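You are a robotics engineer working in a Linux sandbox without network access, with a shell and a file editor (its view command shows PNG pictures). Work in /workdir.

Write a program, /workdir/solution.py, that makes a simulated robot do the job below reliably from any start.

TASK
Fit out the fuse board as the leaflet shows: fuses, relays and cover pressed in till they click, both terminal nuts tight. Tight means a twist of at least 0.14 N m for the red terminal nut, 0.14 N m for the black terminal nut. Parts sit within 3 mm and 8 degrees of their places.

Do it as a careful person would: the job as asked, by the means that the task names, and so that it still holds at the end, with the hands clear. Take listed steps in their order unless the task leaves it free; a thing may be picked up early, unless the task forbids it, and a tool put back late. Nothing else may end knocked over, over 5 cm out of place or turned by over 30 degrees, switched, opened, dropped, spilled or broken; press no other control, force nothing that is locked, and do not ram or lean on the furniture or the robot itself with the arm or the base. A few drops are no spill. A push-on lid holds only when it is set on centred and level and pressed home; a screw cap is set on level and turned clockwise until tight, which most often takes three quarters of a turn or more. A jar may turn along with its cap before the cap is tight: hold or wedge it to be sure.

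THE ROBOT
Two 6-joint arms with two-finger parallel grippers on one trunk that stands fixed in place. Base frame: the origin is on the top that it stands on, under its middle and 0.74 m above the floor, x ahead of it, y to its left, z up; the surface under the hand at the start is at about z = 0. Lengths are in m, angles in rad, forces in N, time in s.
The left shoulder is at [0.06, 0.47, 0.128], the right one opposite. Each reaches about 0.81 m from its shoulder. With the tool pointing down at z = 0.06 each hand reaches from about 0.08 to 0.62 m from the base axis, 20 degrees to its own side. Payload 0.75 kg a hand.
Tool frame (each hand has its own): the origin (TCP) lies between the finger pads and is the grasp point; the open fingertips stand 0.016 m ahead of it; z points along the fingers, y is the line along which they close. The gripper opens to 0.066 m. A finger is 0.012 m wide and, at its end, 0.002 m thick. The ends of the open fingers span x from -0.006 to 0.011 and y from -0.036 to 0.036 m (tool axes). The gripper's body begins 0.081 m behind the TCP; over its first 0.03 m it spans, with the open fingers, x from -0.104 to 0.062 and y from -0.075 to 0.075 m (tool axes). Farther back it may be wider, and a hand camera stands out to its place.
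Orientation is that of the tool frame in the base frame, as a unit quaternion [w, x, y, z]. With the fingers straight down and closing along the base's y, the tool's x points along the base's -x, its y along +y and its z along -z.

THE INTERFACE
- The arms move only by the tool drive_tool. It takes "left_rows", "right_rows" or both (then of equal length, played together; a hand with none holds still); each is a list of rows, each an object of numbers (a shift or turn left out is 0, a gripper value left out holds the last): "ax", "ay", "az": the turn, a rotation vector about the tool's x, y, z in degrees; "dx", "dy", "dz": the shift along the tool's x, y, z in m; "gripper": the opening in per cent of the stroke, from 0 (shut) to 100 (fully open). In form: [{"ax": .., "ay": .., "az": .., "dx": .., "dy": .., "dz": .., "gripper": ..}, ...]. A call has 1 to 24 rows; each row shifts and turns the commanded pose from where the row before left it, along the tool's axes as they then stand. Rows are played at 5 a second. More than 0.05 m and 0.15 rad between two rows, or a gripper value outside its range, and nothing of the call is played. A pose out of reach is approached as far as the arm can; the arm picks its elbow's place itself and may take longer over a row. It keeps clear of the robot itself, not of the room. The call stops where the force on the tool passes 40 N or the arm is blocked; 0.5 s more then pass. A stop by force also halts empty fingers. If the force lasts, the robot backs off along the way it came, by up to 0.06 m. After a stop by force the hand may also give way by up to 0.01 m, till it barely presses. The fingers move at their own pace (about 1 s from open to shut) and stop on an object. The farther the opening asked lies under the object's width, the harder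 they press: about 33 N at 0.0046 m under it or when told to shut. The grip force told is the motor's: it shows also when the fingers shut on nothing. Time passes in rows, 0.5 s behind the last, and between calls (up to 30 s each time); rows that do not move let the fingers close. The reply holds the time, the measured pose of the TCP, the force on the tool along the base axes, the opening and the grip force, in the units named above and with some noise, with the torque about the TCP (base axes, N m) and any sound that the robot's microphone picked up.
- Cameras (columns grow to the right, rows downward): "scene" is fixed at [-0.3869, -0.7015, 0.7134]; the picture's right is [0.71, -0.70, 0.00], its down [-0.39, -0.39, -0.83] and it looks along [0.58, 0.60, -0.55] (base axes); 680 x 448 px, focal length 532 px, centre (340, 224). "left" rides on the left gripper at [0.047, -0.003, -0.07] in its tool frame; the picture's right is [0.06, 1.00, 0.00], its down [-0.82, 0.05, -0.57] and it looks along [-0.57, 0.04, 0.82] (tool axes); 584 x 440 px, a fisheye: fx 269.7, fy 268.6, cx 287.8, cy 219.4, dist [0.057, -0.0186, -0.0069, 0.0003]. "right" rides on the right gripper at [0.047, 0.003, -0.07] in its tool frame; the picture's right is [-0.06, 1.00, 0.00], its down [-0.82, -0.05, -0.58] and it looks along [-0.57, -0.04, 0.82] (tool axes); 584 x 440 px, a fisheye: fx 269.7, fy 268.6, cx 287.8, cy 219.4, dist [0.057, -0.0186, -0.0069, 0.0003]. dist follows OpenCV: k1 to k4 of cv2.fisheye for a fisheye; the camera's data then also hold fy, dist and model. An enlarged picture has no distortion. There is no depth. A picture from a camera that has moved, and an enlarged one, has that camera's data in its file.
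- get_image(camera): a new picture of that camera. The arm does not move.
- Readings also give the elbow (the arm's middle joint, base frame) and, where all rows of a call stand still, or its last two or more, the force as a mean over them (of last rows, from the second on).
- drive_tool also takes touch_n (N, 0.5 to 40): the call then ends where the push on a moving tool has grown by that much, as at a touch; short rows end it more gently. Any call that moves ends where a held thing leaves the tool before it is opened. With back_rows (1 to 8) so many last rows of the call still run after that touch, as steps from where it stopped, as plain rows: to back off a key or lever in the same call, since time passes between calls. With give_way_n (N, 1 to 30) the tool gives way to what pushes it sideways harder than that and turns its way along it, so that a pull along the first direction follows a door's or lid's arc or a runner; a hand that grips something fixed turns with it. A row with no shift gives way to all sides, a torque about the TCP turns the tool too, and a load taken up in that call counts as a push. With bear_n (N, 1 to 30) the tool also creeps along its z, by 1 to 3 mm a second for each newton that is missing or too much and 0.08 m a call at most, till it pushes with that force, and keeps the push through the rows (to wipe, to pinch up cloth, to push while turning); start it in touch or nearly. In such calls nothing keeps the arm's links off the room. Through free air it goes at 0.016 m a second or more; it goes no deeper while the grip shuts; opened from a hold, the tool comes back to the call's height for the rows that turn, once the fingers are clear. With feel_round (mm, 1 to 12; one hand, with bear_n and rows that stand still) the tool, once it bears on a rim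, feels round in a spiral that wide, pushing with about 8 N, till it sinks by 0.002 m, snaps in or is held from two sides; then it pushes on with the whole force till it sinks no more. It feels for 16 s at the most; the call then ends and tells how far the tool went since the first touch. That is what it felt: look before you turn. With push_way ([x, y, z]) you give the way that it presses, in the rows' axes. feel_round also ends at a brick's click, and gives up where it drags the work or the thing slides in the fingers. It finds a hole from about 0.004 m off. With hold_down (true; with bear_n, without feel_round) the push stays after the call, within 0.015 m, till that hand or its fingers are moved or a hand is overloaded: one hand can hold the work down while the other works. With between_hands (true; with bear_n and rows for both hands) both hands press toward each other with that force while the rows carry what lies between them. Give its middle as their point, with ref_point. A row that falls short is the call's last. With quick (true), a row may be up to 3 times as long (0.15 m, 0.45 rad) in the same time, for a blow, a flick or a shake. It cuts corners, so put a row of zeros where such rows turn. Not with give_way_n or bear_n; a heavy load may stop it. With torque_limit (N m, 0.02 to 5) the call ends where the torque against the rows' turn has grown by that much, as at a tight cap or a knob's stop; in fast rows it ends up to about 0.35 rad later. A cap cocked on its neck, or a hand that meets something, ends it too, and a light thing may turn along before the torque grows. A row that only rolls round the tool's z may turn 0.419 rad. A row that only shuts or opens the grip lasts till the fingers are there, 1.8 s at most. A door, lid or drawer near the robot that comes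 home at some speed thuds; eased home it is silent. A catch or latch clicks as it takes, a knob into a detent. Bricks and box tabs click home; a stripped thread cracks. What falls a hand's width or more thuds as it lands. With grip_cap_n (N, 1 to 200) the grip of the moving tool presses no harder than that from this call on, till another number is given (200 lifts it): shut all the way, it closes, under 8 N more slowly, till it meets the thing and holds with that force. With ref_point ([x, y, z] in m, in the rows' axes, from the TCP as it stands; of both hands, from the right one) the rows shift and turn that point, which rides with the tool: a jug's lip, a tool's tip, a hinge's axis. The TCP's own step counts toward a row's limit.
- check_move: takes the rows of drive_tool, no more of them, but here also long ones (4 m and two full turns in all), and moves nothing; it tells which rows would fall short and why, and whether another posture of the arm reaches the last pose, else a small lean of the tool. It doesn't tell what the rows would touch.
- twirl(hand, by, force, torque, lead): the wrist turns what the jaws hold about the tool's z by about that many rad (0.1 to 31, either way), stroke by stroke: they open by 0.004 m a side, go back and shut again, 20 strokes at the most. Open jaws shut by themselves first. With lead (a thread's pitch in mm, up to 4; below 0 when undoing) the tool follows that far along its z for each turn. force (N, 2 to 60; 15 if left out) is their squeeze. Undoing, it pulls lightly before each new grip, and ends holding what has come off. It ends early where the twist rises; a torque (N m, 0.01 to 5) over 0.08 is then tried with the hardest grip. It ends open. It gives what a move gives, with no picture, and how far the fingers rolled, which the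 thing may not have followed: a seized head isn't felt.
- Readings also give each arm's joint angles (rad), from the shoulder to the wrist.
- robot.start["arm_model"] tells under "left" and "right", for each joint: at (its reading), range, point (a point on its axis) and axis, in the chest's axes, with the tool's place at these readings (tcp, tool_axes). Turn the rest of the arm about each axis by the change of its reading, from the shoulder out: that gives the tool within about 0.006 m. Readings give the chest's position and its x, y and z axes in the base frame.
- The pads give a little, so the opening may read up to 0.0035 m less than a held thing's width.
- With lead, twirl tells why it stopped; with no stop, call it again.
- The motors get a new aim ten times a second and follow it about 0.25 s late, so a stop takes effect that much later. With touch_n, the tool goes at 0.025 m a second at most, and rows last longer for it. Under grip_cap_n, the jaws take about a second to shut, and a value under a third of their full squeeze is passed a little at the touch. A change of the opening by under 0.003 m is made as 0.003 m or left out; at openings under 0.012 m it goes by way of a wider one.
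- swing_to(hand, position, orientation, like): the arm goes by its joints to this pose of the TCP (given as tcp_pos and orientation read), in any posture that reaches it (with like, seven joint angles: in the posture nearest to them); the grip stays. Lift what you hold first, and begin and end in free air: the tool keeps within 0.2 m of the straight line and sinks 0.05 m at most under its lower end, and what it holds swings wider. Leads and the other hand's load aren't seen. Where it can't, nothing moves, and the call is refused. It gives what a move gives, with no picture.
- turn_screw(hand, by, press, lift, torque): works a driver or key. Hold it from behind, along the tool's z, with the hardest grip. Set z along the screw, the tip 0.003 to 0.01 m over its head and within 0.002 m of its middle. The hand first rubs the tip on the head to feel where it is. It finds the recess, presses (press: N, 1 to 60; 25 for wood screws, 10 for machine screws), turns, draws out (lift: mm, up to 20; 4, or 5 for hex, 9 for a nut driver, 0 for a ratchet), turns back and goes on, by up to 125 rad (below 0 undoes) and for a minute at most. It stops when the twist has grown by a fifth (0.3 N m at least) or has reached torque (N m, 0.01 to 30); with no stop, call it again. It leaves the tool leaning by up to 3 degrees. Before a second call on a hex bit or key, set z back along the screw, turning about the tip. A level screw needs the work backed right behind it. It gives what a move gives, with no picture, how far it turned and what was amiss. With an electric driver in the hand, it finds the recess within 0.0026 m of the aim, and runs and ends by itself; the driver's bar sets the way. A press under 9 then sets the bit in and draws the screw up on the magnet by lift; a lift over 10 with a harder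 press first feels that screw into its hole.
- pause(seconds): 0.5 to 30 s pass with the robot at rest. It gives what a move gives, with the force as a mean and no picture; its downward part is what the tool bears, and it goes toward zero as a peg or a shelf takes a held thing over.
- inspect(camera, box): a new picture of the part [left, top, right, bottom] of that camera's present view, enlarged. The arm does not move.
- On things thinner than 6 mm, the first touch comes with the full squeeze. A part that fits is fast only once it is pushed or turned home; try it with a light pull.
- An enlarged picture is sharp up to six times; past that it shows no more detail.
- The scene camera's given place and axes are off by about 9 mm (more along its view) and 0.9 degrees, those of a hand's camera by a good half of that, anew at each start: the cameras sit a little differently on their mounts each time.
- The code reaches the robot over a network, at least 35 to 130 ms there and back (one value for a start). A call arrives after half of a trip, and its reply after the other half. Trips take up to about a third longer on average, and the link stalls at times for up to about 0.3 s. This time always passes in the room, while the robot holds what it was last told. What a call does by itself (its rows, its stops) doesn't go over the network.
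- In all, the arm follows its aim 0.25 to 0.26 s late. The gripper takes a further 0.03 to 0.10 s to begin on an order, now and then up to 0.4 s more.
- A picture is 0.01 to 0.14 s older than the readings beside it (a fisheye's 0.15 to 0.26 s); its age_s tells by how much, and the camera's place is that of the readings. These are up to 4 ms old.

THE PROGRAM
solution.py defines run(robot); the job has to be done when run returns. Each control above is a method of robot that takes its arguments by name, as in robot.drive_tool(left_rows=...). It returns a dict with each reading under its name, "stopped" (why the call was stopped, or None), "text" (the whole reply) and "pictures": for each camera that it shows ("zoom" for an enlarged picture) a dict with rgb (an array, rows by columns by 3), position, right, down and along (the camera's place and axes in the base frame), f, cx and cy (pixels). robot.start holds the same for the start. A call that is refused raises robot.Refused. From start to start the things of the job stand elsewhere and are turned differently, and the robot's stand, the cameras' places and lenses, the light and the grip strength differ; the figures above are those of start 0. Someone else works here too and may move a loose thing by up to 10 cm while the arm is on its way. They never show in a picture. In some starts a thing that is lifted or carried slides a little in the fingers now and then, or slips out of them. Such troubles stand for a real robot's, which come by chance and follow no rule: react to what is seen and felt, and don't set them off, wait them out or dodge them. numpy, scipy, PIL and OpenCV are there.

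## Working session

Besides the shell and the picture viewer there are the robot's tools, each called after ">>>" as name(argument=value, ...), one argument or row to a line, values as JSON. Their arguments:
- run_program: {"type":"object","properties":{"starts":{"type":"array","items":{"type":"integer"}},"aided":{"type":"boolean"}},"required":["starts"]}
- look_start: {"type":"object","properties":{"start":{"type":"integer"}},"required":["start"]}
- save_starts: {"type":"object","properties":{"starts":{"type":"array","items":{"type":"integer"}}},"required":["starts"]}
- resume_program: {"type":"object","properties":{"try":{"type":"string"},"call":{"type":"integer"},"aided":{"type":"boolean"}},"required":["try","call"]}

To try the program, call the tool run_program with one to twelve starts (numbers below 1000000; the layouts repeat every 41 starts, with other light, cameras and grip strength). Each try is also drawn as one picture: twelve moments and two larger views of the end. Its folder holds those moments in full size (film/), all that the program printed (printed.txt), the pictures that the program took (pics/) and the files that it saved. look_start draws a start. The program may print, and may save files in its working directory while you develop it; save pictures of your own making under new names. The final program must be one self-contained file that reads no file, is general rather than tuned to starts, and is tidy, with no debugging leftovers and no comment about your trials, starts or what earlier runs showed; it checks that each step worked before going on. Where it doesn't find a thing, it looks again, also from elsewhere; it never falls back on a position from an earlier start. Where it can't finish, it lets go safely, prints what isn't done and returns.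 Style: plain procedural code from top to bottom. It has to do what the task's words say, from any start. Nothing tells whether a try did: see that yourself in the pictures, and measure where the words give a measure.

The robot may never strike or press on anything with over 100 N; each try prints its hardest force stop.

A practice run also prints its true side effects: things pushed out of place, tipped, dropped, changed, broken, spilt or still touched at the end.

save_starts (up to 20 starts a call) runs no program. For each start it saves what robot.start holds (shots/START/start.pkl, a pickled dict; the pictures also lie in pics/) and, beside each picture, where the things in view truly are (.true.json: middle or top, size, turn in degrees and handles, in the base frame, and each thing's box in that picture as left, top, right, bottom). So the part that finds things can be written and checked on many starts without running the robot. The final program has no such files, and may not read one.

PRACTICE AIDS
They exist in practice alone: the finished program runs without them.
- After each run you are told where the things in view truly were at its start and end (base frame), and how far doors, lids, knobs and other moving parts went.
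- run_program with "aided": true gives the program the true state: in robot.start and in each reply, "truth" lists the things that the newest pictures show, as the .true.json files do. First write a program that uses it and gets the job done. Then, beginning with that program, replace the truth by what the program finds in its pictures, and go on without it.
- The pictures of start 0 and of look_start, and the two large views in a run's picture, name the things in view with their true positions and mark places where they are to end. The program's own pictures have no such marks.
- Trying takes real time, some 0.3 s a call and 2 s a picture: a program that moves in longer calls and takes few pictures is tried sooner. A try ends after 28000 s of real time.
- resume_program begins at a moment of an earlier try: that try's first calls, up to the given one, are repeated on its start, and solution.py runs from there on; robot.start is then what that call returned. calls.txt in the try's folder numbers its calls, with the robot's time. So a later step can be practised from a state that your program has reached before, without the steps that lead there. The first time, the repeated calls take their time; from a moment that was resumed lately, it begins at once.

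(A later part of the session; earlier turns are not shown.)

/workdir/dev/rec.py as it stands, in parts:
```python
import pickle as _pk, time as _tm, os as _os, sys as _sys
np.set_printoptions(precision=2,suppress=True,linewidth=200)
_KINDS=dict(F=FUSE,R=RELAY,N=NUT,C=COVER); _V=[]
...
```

>>> run_program(
  starts=[3,5],
)

```text
start 3: the program ran to its end; ended at 668 s after 348 calls; force stops 0; side effects: none; picture: runs/029_start3/film.png
truly, at the start (base frame, m): blue fuse middle [0.134, 0.153, 0.005], turned -48.0 degrees; red fuse middle [0.467, 0.369, 0.005], turned -85.0 degrees; orange fuse middle [0.477, 0.187, 0.005], turned 149.0 degrees; green fuse middle [0.254, 0.377, 0.005], turned -71.0 degrees; yellow fuse middle [0.486, 0.256, 0.005], turned -20.0 degrees; green fuse middle [0.252, 0.023, 0.005], turned -177.0 degrees; yellow fuse middle [0.492, 0.482, 0.005], turned -23.0 degrees; orange fuse middle [0.24, 0.276, 0.005], turned 77.0 degrees; black relay middle [0.355, 0.566, 0.018], turned 106.0 degrees; cream relay middle [0.17, 0.368, 0.018], turned -6.0 degrees; red terminal nut middle [0.446, -0.086, 0.008], turned 75.0 degrees; black terminal nut middle [0.205, 0.143, 0.008], turned 133.0 degrees; fuse cover middle [0.103, -0.266, 0.033], turned 149.0 degrees
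truly, at the end (base frame, m): blue fuse middle [0.134, 0.153, 0.005], turned -48.0 degrees; red fuse middle [0.467, 0.369, 0.005], turned -85.0 degrees; green fuse middle [0.254, 0.377, 0.005], turned -71.0 degrees; yellow fuse middle [0.486, 0.256, 0.005], turned -20.0 degrees; green fuse middle [0.252, 0.023, 0.005], turned -177.0 degrees; yellow fuse middle [0.492, 0.482, 0.005], turned -23.0 degrees; orange fuse middle [0.24, 0.276, 0.005], turned 77.0 degrees; black relay middle [0.355, 0.566, 0.018], turned 106.0 degrees; cream relay middle [0.17, 0.368, 0.018], turned -6.0 degrees; red terminal nut middle [0.396, -0.01, 0.038], turned 97.0 degrees; black terminal nut middle [0.324, -0.01, 0.038], turned 133.0 degrees; fuse cover middle [0.103, -0.266, 0.033], turned 149.0 degrees; leaflet middle [0.639, 0.151, 0.133], turned -85.0 degrees
64(-0.01), np.float64(0.0)] 0.0224 []
    0.06 0.0081 [np.float64(0.2), np.float64(0.16), np.float64(0.14)] 0.0224 []
    0.08 0.0256 [np.float64(0.25), np.float64(0.19), np.float64(0.15)] 0.0221 []
    0.1 0.0589 [np.float64(0.19), np.float64(0.06), np.float64(0.08)] 0.0218 []
    0.12 0.0711 [np.float64(0.14), np.float64(0.17), np.float64(0.11)] 0.0218 []
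    0.14 0.0854 [np.float64(0.15), np.float64(0.15), np.float64(0.17)] 0.0214 []
    0.16 0.1055 [np.float64(0.28), np.float64(0.2), np.float64(0.18)] 0.0214 []
    0.18 0.1227 [np.float64(0.28), np.float64(0.25), np.float64(0.16)] 0.0214 []
    0.2 0.1376 [np.float64(0.3), np.float64(0.21), np.float64(0.23)] 0.0214 []
    0.25 0.1879 [np.float64(0.32), np.float64(0.31), np.float64(0.27)] 0.0208 []
    0.3 0.2119 [np.float64(0.61), np.float64(0.54), np.float64(0.53)] 0.0208 []
    0.35 0.2748 [np.float64(0.66), np.float64(0.67), np.float64(0.37)] 0.0208 []
    0.362 0.3622 [np.float64(0.03), np.float64(0.0), np.float64(0.02)] 0.0 []
    0.412 0.4059 [np.float64(0.06), np.float64(0.08), np.float64(0.0)] 0.0 []
    0.462 0.4579 [np.float64(0.02), np.float64(0.02), np.float64(0.02)] 0.0 []
    0.512 0.5052 [np.float64(0.02), np.float64(-0.01), np.float64(0.02)] 0.0 []
    0.562 0.5536 [np.float64(0.02), np.float64(0.04), np.float64(0.08)] 0.0 []
    0.612 0.607 [np.float64(-0.01), np.float64(0.02), np.float64(0.0)] 0.0 []
    0.662 0.6553 [np.float64(-0.02), np.float64(0.04), np.float64(0.01)] 0.0 []
    0.712 0.7059 [np.float64(0.02), np.float64(0.03), np.float64(0.04)] 0.0 []
    0.762 0.7567 [np.float64(0.0), np.float64(0.04), np.float64(0.01)] 0.0 []
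    0.812 0.8052 [np.float64(0.03), np.float64(0.04), np.float64(0.02)] 0.0 []
    0.862 0.8544 [np.float64(0.02), np.float64(0.04), np.float64(0.01)] 0.0 []
    0.912 0.9036 [np.float64(0.05), np.float64(0.05), np.float64(0.05)] 0.0 []
    0.962 0.9576 [np.float64(0.04), np.float64(0.05), np.float64(0.01)] 0.0 []
    1.012 1.0043 [np.float64(0.02), np.float64(0.06), np.float64(0.05)] 0.0 []
    1.062 1.0546 [np.float64(0.0), np.float64(0.04), np.float64(0.08)] 0.0 []
    1.112 1.1079 [np.float64(0.02), np.float64(0.05), np.float64(0.05)] 0.0 []
    1.162 1.161 [np.float64(0.05), np.float64(0.0), np.float64(0.01)] 0.0 []
    1.212 1.2075 [np.float64(-0.01), np.float64(0.0), np.float64(0.03)] 0.0 []
    1.262 1.2586 [np.float64(-0.01), np.float64(0.01), np.float64(0.04)] 0.0 []
    1.312 1.3098 [np.float64(-0.03), np.float64(0.01), np.float64(0.05)] 0.0 []

start 5: the program ran to its end; ended at 622 s after 295 calls; force stops 0; side effects: none; picture: runs/029_start5/film.png
truly, at the start (base frame, m): blue fuse middle [0.199, -0.017, 0.005], turned -10.0 degrees; red fuse middle [0.165, 0.304, 0.005], turned -118.0 degrees; orange fuse middle [0.437, 0.095, 0.005], turned 63.0 degrees; green fuse middle [0.035, 0.169, 0.005], turned 22.0 degrees; yellow fuse middle [0.248, 0.166, 0.026], turned 135.0 degrees; green fuse middle [0.108, 0.211, 0.005], turned -21.0 degrees; yellow fuse middle [0.128, 0.095, 0.005], turned 116.0 degrees; orange fuse middle [0.394, 0.35, 0.005], turned 102.0 degrees; black relay middle [0.316, 0.358, 0.018], turned 25.0 degrees; cream relay middle [0.203, 0.362, 0.018], turned 37.0 degrees; red terminal nut middle [0.108, -0.132, 0.008], turned 87.0 degrees; black terminal nut middle [0.272, -0.466, 0.008], turned 67.0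 degrees; fuse cover middle [0.416, -0.342, 0.033], turned 97.0 degrees; leaflet middle [0.616, -0.103, 0.133], turned -90.0 degrees
truly, at the end (base frame, m): blue fuse middle [0.199, -0.017, 0.005], turned -10.0 degrees; red fuse middle [0.165, 0.304, 0.005], turned -118.0 degrees; orange fuse middle [0.437, 0.095, 0.005], turned 63.0 degrees; green fuse middle [0.035, 0.169, 0.005], turned 22.0 degrees; yellow fuse middle [0.248, 0.166, 0.026], turned 135.0 degrees; green fuse middle [0.108, 0.211, 0.005], turned -21.0 degrees; yellow fuse middle [0.128, 0.095, 0.005], turned 116.0 degrees; orange fuse middle [0.394, 0.35, 0.005], turned 102.0 degrees; black relay middle [0.316, 0.358, 0.018], turned 25.0 degrees; cream relay middle [0.203, 0.362, 0.018], turned 37.0 degrees; red terminal nut middle [0.346, -0.16, 0.038], turned -50.0 degrees; black terminal nut middle [0.274, -0.16, 0.038], turned -90.0 degrees; fuse cover middle [0.416, -0.342, 0.033], turned 97.0 degrees; leaflet middle [0.616, -0.103, 0.133], turned -90.0 degrees
oat64(0.31)] 0.0232 []
[   0.      0.      0.    107.04 -131.21    9.77] right [-46.59 173.88   0.    -0.    -0.    10.3 ] 4.445554256439209
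  inhand 181 0.95 [-0.    0.    0.   -1.04 -0.62 -0.22]
  inhand 183 1.0 [-0.    0.    0.    0.19  0.1  -0.32]
  inhand 185 1.0 [-0.    0.   -0.    0.23  0.06 -0.34]
  True 406 [ 0.11 -0.18 -0.05  0.72  0.09  6.98] [ 0.8  1.  -1.3] None []
CK 190 
  (0, np.float64(0.3), np.float64(-0.02)) 410 [   0.19   -0.24 -107.31    0.88    0.01    6.08] [ 0.4 -0.9  1. ] None []
  (1, np.float64(1.15), np.float64(0.02)) 434 [-0.19  0.1  82.55  0.82  0.36 -0.72] [ 2.6  2.3 -1.3] None []
  (2, np.float64(2.01), np.float64(0.07)) 459 [-0.13  0.37 81.54  1.13  0.4  -0.45] [ 3.2  3.6 -0.2] None []
  (3, np.float64(2.87), np.float64(0.07)) 482 [-0.29  0.1  81.15  0.95  0.24  0.24] [1.4 2.3 0.7] None []
  (4, np.float64(3.73), np.float64(0.04)) 506 [-0.2   0.25 81.07  1.07  0.57 -0.64] [0.9 1.4 0.6] None []
  (5, np.float64(4.59), np.float64(0.05)) 530 [-0.2   0.21 81.83  1.08  0.23 -1.37] [3.6 3.5 0.6] None []
  (6, np.float64(5.45), np.float64(0.06)) 555 [-0.02  0.3  82.28  0.7   0.32 -1.25] [-2.  -0.4  0.4] None []
  (7, np.float64(6.28), np.float64(-0.22)) 578 [-0.14  0.26 91.52  0.78  0.9  -1.56] [0.4 0.9 0.3] stopped in row 14 (right hand): the torque grew by the amount asked; the commanded pose is now the measured one []
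CK 248 
    0.02 -0.0076 [np.float64(-0.04), np.float64(0.03), np.float64(0.0)] 0.0232 []
    0.04 -0.0049 [np.float64(0.1), np.float64(0.16), np.float64(0.13)] 0.0232 []
    0.06 0.0057 [np.float64(0.23), np.float64(0.19), np.float64(0.19)] 0.0232 []
    0.08 0.0277 [np.float64(0.22), np.float64(0.25), np.float64(0.2)] 0.0232 []
    0.1 0.044 [np.float64(0.23), np.float64(0.2), np.float64(0.23)] 0.0232 []
    0.12 0.0652 [np.float64(0.25), np.float64(0.27), np.float64(0.24)] 0.0232 []
    0.14 0.0873 [np.float64(0.26), np.float64(0.27), np.float64(0.2)] 0.0232 []
    0.16 0.1092 [np.float64(0.32), np.float64(0.27), np.float64(0.19)] 0.0232 []
    0.18 0.1241 [np.float64(0.28), np.float64(0.24), np.float64(0.2)] 0.0235 []
    0.2 0.1443 [np.float64(0.32), np.float64(0.22), np.float64(0.19)] 0.0235 []
    0.25 0.1947 [np.float64(0.3), np.float64(0.18), np.float64(0.21)] 0.0235 []
    0.3 0.2506 [np.float64(0.24), np.float64(0.25), np.float64(0.2)] 0.0235 []
    0.35 0.291 [np.float64(0.26), np.float64(0.26), np.float64(0.25)] 0.0235 []
    0.4 0.3245 [np.float64(0.44), np.float64(0.38), np.float64(0.34)] 0.0235 []
```

```bash
cd /workdir && sed -i 's/^np.set_printoptions(precision=2,suppress=True,linewidth=200)/np.set_printoptions(precision=2,suppress=True,linewidth=200,legacy="1.25")/' dev/rec.py; sed 's/np.float64//g' runs/029_start3/printed.txt | cut -c1-120 | head -62; echo; sed 's/np.float64//g' runs/029_start5/printed.txt | cut -c1-120 | head -32; grep -n -i -E "slip|left the|slid|crack|thud" runs/029_start*/log.txt | cut -c1-400 | head
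```

```text
CK 44 
[  0.     0.     0.   207.02 145.81   9.43] left [  0.   180.01   0.    -0.     0.    10.3 ] 6.0082924365997314
  inhand 56 0.85 [ 0.    0.   -0.   -0.19 -0.03 -0.14]
  inhand 58 1.0 [-0.    0.   -0.    0.03  0.01 -0.13]
  inhand 60 1.0 [-0.    0.    0.    0.08  0.03 -0.16]
  True 149 [-0.09 -0.05 -0.05 -0.42 -0.28  7.2 ] [ 4.2 -7.9  5.8] None []
CK 62 
  (0, (0.61), (0.05)) 156 [ -0.41   0.41 141.38   0.61  -0.71   6.58] [-0.7  1.4  0.7] None []
  (1, (1.46), (0.03)) 180 [-0.15 -0.24 50.61  0.72  0.01 -2.17] [ 5.2 -9.3  1.4] None []
  (2, (2.32), (0.08)) 204 [ 0.03 -0.3  49.74  1.18 -0.72 -0.18] [-0.1 -0.2  0.4] None []
  (3, (3.18), (0.07)) 227 [-0.14  0.07 50.37  1.12  0.04 -3.3 ] [ 1.8 -1.1 -0.5] None []
  (4, (4.04), (0.05)) 250 [-0.02 -0.42 50.18  0.55 -0.3  -1.39] [ 2.5 -4.9  0.6] None []
  (5, (4.9), (0.04)) 273 [ 0.   -0.32 49.97  0.78 -0.37 -1.81] [ 2.5 -5.6 -0.6] None []
  (6, (5.75), (0.01)) 296 [ 0.13 -0.18 50.41  0.71 -0.38 -2.22] [-0.5 -0.1  0.3] None []
  (7, (6.01), (-0.21)) 313 [  0.05   0.1  -93.53   0.22  -0.61  -0.13] [ 5.6 -8.2  3.8] stopped in row 13 (left hand): t
CK 120 
    0.02 -0.002 [(-0.01), (0.05), (0.02)] 0.023 []
    0.04 0.0033 [(0.16), (0.07), (0.07)] 0.023 []
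    0.06 0.0113 [(0.19), (0.19), (0.14)] 0.023 []
    0.08 0.0313 [(0.19), (0.18), (0.2)] 0.023 []
    0.1 0.052 [(0.24), (0.22), (0.22)] 0.023 []
    0.12 0.0671 [(0.22), (0.22), (0.23)] 0.023 []
    0.14 0.0861 [(0.24), (0.26), (0.24)] 0.023 []
    0.16 0.1 [(0.27), (0.3), (0.27)] 0.023 []
    0.18 0.1229 [(0.3), (0.25), (0.25)] 0.023 []
    0.2 0.1461 [(0.28), (0.23), (0.26)] 0.023 []
    0.25 0.193 [(0.34), (0.24), (0.25)] 0.023 []
    0.3 0.2404 [(0.28), (0.24), (0.26)] 0.023 []
    0.35 0.2868 [(0.39), (0.36), (0.3)] 0.023 []
[  0.     0.     0.   450.83 -79.99   9.3 ] right [  0.   180.01   0.    -0.     0.    10.3 ] 6.363263845443726
  inhand 176 1.0 [ 0.    0.   -0.   -0.07 -0.16 -0.24]
  inhand 178 1.0 [ 0.    0.   -0.    0.02  0.09 -0.29]
  inhand 180 1.0 [ 0.    0.   -0.    0.11 -0.03 -0.19]
  True 402 [ 1.74 -1.49  0.56 -1.33 -1.97  5.11] [4.  4.1 3.1] stopped in row 2 (right hand): it sank and bears again, o
CK 186 
  (0, (0.28), (0.03)) 406 [  2.77   0.3  -99.52  -0.62  -0.94   4.64] [2.9 4.8 5. ] None []
  (1, (1.14), (0.04)) 429 [ 0.11  0.42 49.87 -1.49 -1.12 -3.35] [2.  1.7 0.8] None []
  (2, (2.0), (0.01)) 452 [-0.11  0.35 50.04 -1.14 -1.23 -4.02] [ 7.6  9.2 -0.2] None []
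  (3, (2.85), (0.06)) 474 [ 0.08  0.16 50.33 -1.27 -1.39 -0.72] [-1.1 -3.1  0.5] None []
  (4, (3.71), (0.02)) 496 [ 0.17  0.15 50.5  -1.2  -1.06 -2.72] [4.8 5.6 0.2] None []
  (5, (4.57), (0.05)) 519 [-0.19 -0.38 50.37 -1.14 -0.71  1.34] [-2.5 -1.9 -0.5] None []
  (6, (5.43), (0.04)) 541 [ 0.05 -0.13 50.67 -1.42 -1.13 -0.38] [-1.6 -2.7 -0.5] None []
  (7, (6.11), (-0.21)) 563 [  0.32   0.34 113.31  -6.16   1.49  -2.63] [1.9 3.4 2. ] stopped in row 7 (right hand): the 
CK 244 
    0.02 -0.0022 [(-0.12), (-0.13), (-0.11)] 0.0224 []
    0.04 -0.0002 [(0.04), (-0.01), (0.0)] 0.0224 []
    0.06 0.0081 [(0.2), (0.16), (0.14)] 0.0224 []
    0.08 0.0256 [(0.25), (0.19), (0.15)] 0.0221 []
    0.1 0.0589 [(0.19), (0.06), (0.08)] 0.0218 []
    0.12 0.0711 [(0.14), (0.17), (0.11)] 0.0218 []
    0.14 0.0854 [(0.15), (0.15), (0.17)] 0.0214 []
    0.16 0.1055 [(0.28), (0.2), (0.18)] 0.0214 []
    0.18 0.1227 [(0.28), (0.25), (0.16)] 0.0214 []
    0.2 0.1376 [(0.3), (0.21), (0.23)] 0.0214 []
    0.25 0.1879 [(0.32), (0.31), (0.27)] 0.0208 []
    0.3 0.2119 [(0.61), (0.54), (0.53)] 0.0208 []
    0.35 0.2748 [(0.66), (0.67), (0.37)] 0.0208 []
    0.362 0.3622 [(0.03), (0.0), (0.02)] 0.0 []
    0.412 0.4059 [(0.06), (0.08), (0.0)] 0.0 []
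    0.462 0.4579 [(0.02), (0.02), (0.02)] 0.0 []
    0.512 0.5052 [(0.02), (-0.01), (0.02)] 0.0 []
    0.562 0.5536 [(0.02), (0.04), (0.08)] 0.0 []

CK 36 
[   0.      0.      0.    266.68 -468.77    8.98] right [-46.59 173.88   0.    -0.    -0.    10.3 ] 5.466038942337036
  inhand 48 1.0 [ 0.   -0.    0.    0.02 -0.27 -0.04]
  inhand 50 0.95 [-0.    0.   -0.    0.14  0.12 -0.35]
  inhand 52 1.0 [-0.49  0.23 -0.27  0.42  0.11 -0.58]
  True 132 [-0.1  -0.1   0.16  0.11  1.1   7.61] [-0.1 -1.4 -2.1] None []
CK 55 
  (0, (0.53), (-0.04)) 138 [ -0.73  -1.26 168.73  -1.45   1.13   6.81] [1.6 2.5 1.8] None []
  (1, (1.39), (0.06)) 163 [-0.4  -0.16 -8.28 -0.85  0.34 -1.28] [ 0.9  1.5 -1.5] None []
  (2, (2.25), (0.01)) 188 [-0.83 -0.42 -8.66 -0.77  0.38  0.11] [ 0.3  1.  -0.5] None []
  (3, (3.11), (-0.03)) 213 [-0.79 -0.6  -9.42 -0.91  0.38 -1.61] [1.5 3.4 1.2] None []
  (4, (3.97), (0.06)) 237 [-0.51  0.12 -8.65 -0.82  0.55 -1.58] [1.9 2.5 0.6] None []
  (5, (4.82), (-0.01)) 261 [-0.51  0.03 -8.62 -0.7   0.64 -2.56] [2.9 3.7 0. ] None []
  (6, (5.68), (0.01)) 286 [-0.39  0.33 -9.5  -0.75  0.58 -1.27] [1.  1.9 2.9] None []
  (7, (6.54), (0.15)) 312 [-0.6  -0.04 -8.76 -1.04  0.63 -0.88] [-1.  -1.4  0.6] None []
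  (8, (6.58), (-0.22)) 327 [ -0.54  -0.63 -71.41  -1.44   1.19   0.9 ] [0.5 1.8 0.3] stopped in row 3 (right hand): the 
CK 120 
    0.02 -0.0016 [(-0.08), (-0.08), (-0.05)] 0.0237 []
    0.04 0.0004 [(0.03), (0.06), (0.03)] 0.0237 []
    0.06 0.0128 [(0.17), (0.12), (0.09)] 0.0237 []
    0.08 0.039 [(0.16), (0.14), (0.11)] 0.0235 []
    0.1 0.0717 [(0.15), (0.0), (-0.06)] 0.0232 []
    0.12 0.0823 [(0.08), (0.05), (-0.04)] 0.0232 []
    0.14 0.0964 [(0.15), (0.14), (0.08)] 0.0232 []
    0.16 0.1148 [(0.23), (0.16), (0.15)] 0.0232 []
    0.18 0.1375 [(0.23), (0.19), (0.2)] 0.0232 []
    0.2 0.1457 [(0.2), (0.22), (0.22)] 0.0232 []
    0.25 0.1966 [(0.28), (0.2), (0.18)] 0.023 []
    0.3 0.2453 [(0.26), (0.22), (0.22)] 0.023 []
    0.35 0.2928 [(0.27), (0.22), (0.24)] 0.023 []
    0.4 0.3437 [(0.34), (0.26), (0.31)] 0.0232 []
[   0.      0.      0.    107.04 -131.21    9.77] right [-46.59 173.88   0.    -0.    -0.    10.3 ] 4.445554256439209
runs/029_start3/log.txt:285:285 604.5 drive_tool right roll_to<run<_run_code<_run_module_as_main {'right_rows': 1} [0.3833, -0.0045, 0.0509] [2.2, 2.9, 1.3] [-0.09, 0.06, 0.03] 0.0 ['stopped in row 1 (right hand): the held thing left the tool; the commanded pose is now the measured one']
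```

```bash
cd /workdir && sed -n 187,246p runs/029_start3/log.txt | sed 's/<_run_code<_run_module_as_main//; s/<_run_code//; s/drive_tool right//' | cut -c1-170
```

```text
187 403.1  run {'right_rows': 1} [0.3955, -0.0183, 0.0591] [-0.9, -0.7, 4.6] [-0.1, -0.04, 0.02] 0.0234 []
188 406.4  roll_to<run {'right_rows': 13, 'torque_limit': 0.12} [0.3964, -0.0173, 0.0586] [2.9, 4.8, 5.0] [-0.19, 0.05, 0.03] 0.023 []
189 407.2  run {'right_rows': 1} [0.3964, -0.0173, 0.0587] [-4.7, -5.2, -1.5] [-0.03, 0.0, 0.01] 0.023 []
190 408.2  set_fingers<run {'right_rows': 1, 'grip_cap_n': 200} [0.3965, -0.0171, 0.0589] [-7.3, -9.5, -1.9] [0.15, -0.16, -0.03] 0.0342 []
191 413.7  run {'right_rows': 24} [0.3962, -0.0168, 0.0555] [-0.3, -1.8, 1.3] [-0.13, 0.08, 0.01] 0.0342 []
192 417.7  run {'right_rows': 16} [0.3951, -0.0168, 0.0516] [7.2, 9.4, 0.6] [-0.15, 0.09, -0.02] 0.0342 []
193 419.0  run {'right_rows': 3} [0.3964, -0.0169, 0.0508] [6.6, 9.1, 0.4] [-0.15, 0.09, -0.02] 0.0342 []
194 420.0  set_fingers<run {'right_rows': 1, 'grip_cap_n': 200} [0.397, -0.0177, 0.0509] [-2.5, -3.3, -0.7] [0.05, -0.12, 0.02] 0.0234 []
195 425.6  roll_to<run {'right_rows': 24, 'torque_limit': 0.12} [0.3961, -0.0178, 0.0506] [-3.0, -4.5, -2.0] [0.15, -0.15, 0.01] 0.0234 []
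196 429.0  roll_to<run {'right_rows': 14, 'torque_limit': 0.12} [0.3966, -0.0173, 0.05] [2.0, 1.7, 0.8] [-0.15, 0.06, 0.04] 0.023 []
197 429.8  run {'right_rows': 1} [0.3966, -0.0173, 0.05] [-1.8, -3.5, 0.4] [0.14, -0.1, 0.0] 0.023 []
198 430.8  set_fingers<run {'right_rows': 1, 'grip_cap_n': 200} [0.3963, -0.0176, 0.0501] [7.2, 8.6, 1.5] [-0.2, 0.09, 0.05] 0.0342 []
199 436.3  run {'right_rows': 24} [0.3969, -0.016, 0.0544] [12.0, 15.1, 0.2] [-0.18, 0.12, 0.01] 0.0342 []
200 440.3  run {'right_rows': 17} [0.3968, -0.0159, 0.0575] [7.0, 9.3, 0.9] [-0.12, 0.04, -0.01] 0.0342 []
201 441.5  run {'right_rows': 3} [0.3956, -0.018, 0.0501] [9.9, 12.4, 0.9] [-0.2, 0.12, 0.02] 0.0342 []
202 442.9  set_fingers<run {'right_rows': 1, 'grip_cap_n': 200} [0.3957, -0.0182, 0.0503] [1.3, 2.2, -0.4] [-0.02, -0.01, 0.01] 0.0237 []
203 448.4  roll_to<run {'right_rows': 24, 'torque_limit': 0.12} [0.3974, -0.0175, 0.0497] [-4.0, -5.9, -1.3] [0.25, -0.17, 0.01] 0.0237 []
204 451.8  roll_to<run {'right_rows': 14, 'torque_limit': 0.12} [0.3965, -0.0187, 0.0494] [7.6, 9.2, -0.2] [-0.11, 0.3, 0.01] 0.0237 []
205 452.6  run {'right_rows': 1} [0.3965, -0.0187, 0.0495] [4.7, 5.2, 0.4] [-0.17, 0.19, 0.03] 0.0237 []
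206 453.8  set_fingers<run {'right_rows': 1, 'grip_cap_n': 200} [0.3965, -0.0187, 0.0495] [3.3, 5.4, -1.3] [-0.1, 0.04, -0.02] 0.0336 []
207 459.2  run {'right_rows': 24} [0.3981, -0.0172, 0.0549] [9.0, 10.3, -0.2] [-0.19, 0.14, -0.01] 0.0336 []
208 463.2  run {'right_rows': 17} [0.3977, -0.0166, 0.0594] [-6.4, -6.7, -2.3] [0.12, -0.14, -0.02] 0.0336 []
209 464.5  run {'right_rows': 3} [0.3972, -0.0172, 0.0526] [2.9, 3.4, 0.0] [-0.04, 0.02, 0.02] 0.0336 []
210 465.5  set_fingers<run {'right_rows': 1, 'grip_cap_n': 200} [0.3971, -0.0174, 0.0533] [-9.5, -12.0, -0.3] [0.19, -0.12, -0.01] 0.0237 []
211 470.9  roll_to<run {'right_rows': 24, 'torque_limit': 0.12} [0.3958, -0.018, 0.0527] [-10.6, -14.2, 0.6] [-0.15, -0.09, 0.04] 0.0237 []
212 474.3  roll_to<run {'right_rows': 14, 'torque_limit': 0.12} [0.3966, -0.0173, 0.0526] [-1.1, -3.1, 0.5] [-0.12, 0.28, 0.06] 0.0237 []
213 475.1  run {'right_rows': 1} [0.3966, -0.0173, 0.0526] [0.8, 0.7, -0.1] [0.02, 0.02, 0.01] 0.0237 []
214 476.1  set_fingers<run {'right_rows': 1, 'grip_cap_n': 200} [0.3966, -0.0173, 0.0526] [0.5, 1.3, -0.3] [0.04, -0.11, 0.01] 0.0336 []
215 481.6  run {'right_rows': 24} [0.3968, -0.0173, 0.0536] [-3.4, -3.9, 1.1] [-0.03, 0.12, -0.01] 0.0336 []
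216 485.4  run {'right_rows': 16} [0.397, -0.0169, 0.0502] [6.5, 8.4, 0.5] [-0.06, -0.01, -0.03] 0.0336 []
217 486.6  run {'right_rows': 3} [0.3961, -0.0178, 0.0512] [1.3, 1.9, -1.9] [0.07, -0.13, -0.02] 0.0336 []
218 487.6  set_fingers<run {'right_rows': 1, 'grip_cap_n': 200} [0.3962, -0.0179, 0.0513] [5.2, 6.4, 0.3] [-0.04, 0.15, 0.04] 0.023 []
219 493.0  roll_to<run {'right_rows': 24, 'torque_limit': 0.12} [0.3968, -0.0178, 0.0509] [8.6, 11.4, 0.0] [-0.12, 0.01, 0.04] 0.023 []
220 496.4  roll_to<run {'right_rows': 14, 'torque_limit': 0.12} [0.3965, -0.018, 0.0506] [4.8, 5.6, 0.2] [-0.04, 0.0, 0.02] 0.023 []
221 497.3  run {'right_rows': 1} [0.3965, -0.018, 0.0505] [11.4, 14.5, 2.8] [-0.26, 0.16, 0.05] 0.023 []
222 498.3  set_fingers<run {'right_rows': 1, 'grip_cap_n': 200} [0.396, -0.0187, 0.0489] [1.5, 1.8, -2.1] [0.14, -0.17, -0.01] 0.0342 []
223 503.7  run {'right_rows': 24} [0.3962, -0.0176, 0.0531] [3.7, 4.5, 1.1] [-0.04, 0.09, 0.03] 0.0342 []
224 507.6  run {'right_rows': 16} [0.3955, -0.0177, 0.0545] [-4.6, -6.4, -1.9] [0.15, -0.14, 0.0] 0.0342 []
225 508.9  run {'right_rows': 3} [0.3975, -0.0168, 0.0552] [-0.9, -1.2, -0.2] [0.1, -0.15, -0.02] 0.0342 []
226 509.9  set_fingers<run {'right_rows': 1, 'grip_cap_n': 200} [0.3979, -0.0172, 0.0552] [-1.3, -0.2, 0.6] [0.09, -0.05, -0.04] 0.0234 []
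227 515.3  roll_to<run {'right_rows': 24, 'torque_limit': 0.12} [0.3948, -0.0182, 0.0547] [-5.6, -6.1, -0.3] [-0.24, 0.09, 0.02] 0.0234 []
228 518.7  roll_to<run {'right_rows': 14, 'torque_limit': 0.12} [0.397, -0.0159, 0.0546] [-2.5, -1.9, -0.5] [-0.19, 0.06, 0.05] 0.023 []
229 519.5  run {'right_rows': 1} [0.397, -0.016, 0.0546] [-3.5, -3.9, 0.1] [0.17, -0.08, -0.07] 0.0234 []
230 520.5  set_fingers<run {'right_rows': 1, 'grip_cap_n': 200} [0.3968, -0.0162, 0.0547] [-2.4, -2.0, -2.0] [0.16, -0.12, -0.01] 0.0342 []
231 525.9  run {'right_rows': 24} [0.3965, -0.0164, 0.0553] [-6.2, -8.3, -0.4] [0.22, -0.09, -0.01] 0.0342 []
232 529.8  run {'right_rows': 16} [0.3961, -0.0168, 0.0539] [-4.3, -5.3, -1.4] [0.17, -0.15, -0.03] 0.0342 []
233 531.0  run {'right_rows': 3} [0.3973, -0.0163, 0.0518] [3.0, 3.9, -0.7] [-0.11, 0.02, 0.0] 0.0342 []
234 532.0  set_fingers<run {'right_rows': 1, 'grip_cap_n': 200} [0.3979, -0.017, 0.0538] [-9.7, -13.0, -0.8] [0.18, -0.14, 0.0] 0.0237 []
235 537.4  roll_to<run {'right_rows': 24, 'torque_limit': 0.12} [0.3951, -0.018, 0.0531] [5.9, 7.7, 5.7] [-0.21, 0.24, 0.06] 0.0237 []
236 540.8  roll_to<run {'right_rows': 14, 'torque_limit': 0.12} [0.3966, -0.0162, 0.0529] [-1.6, -2.7, -0.5] [-0.13, 0.12, 0.04] 0.0237 []
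237 541.6  run {'right_rows': 1} [0.3966, -0.0162, 0.0529] [5.6, 8.2, 0.4] [-0.21, 0.24, -0.05] 0.0237 []
238 542.7  set_fingers<run {'right_rows': 1, 'grip_cap_n': 200} [0.3968, -0.016, 0.0529] [5.7, 8.2, 0.7] [-0.18, 0.09, 0.0] 0.0339 []
239 548.1  run {'right_rows': 24} [0.3968, -0.0161, 0.055] [-8.6, -11.2, -1.9] [0.21, -0.11, -0.02] 0.0339 []
240 551.9  run {'right_rows': 16} [0.3967, -0.0156, 0.0534] [-2.8, -4.4, -1.2] [0.18, -0.13, -0.03] 0.0339 []
241 553.1  run {'right_rows': 3} [0.3956, -0.0172, 0.0506] [-0.9, -1.3, -2.5] [0.14, -0.16, -0.03] 0.0339 []
242 554.3  set_fingers<run {'right_rows': 1, 'grip_cap_n': 200} [0.3966, -0.0178, 0.0507] [6.7, 7.8, 0.2] [-0.17, 0.1, 0.02] 0.0237 []
243 559.7  roll_to<run {'right_rows': 24, 'torque_limit': 0.12} [0.3965, -0.0178, 0.0503] [0.1, 0.3, -0.4] [-0.04, -0.14, 0.12] 0.0237 []
244 562.9  roll_to<run {'right_rows': 14, 'torque_limit': 0.12} [0.3919, -0.0143, 0.0507] [1.9, 3.4, 2.0] [0.02, -0.12, -0.21] 0.0224 ['stopped in row 7 (right hand): the
245 562.9 get_image right look<look<run {'camera': 'right'}     
246 563.9  roll_to<run {'right_rows': 1} [0.3918, -0.0143, 0.0507] [3.5, 4.1, 1.8] [-0.2, 0.05, -0.12] 0.0224 []
```

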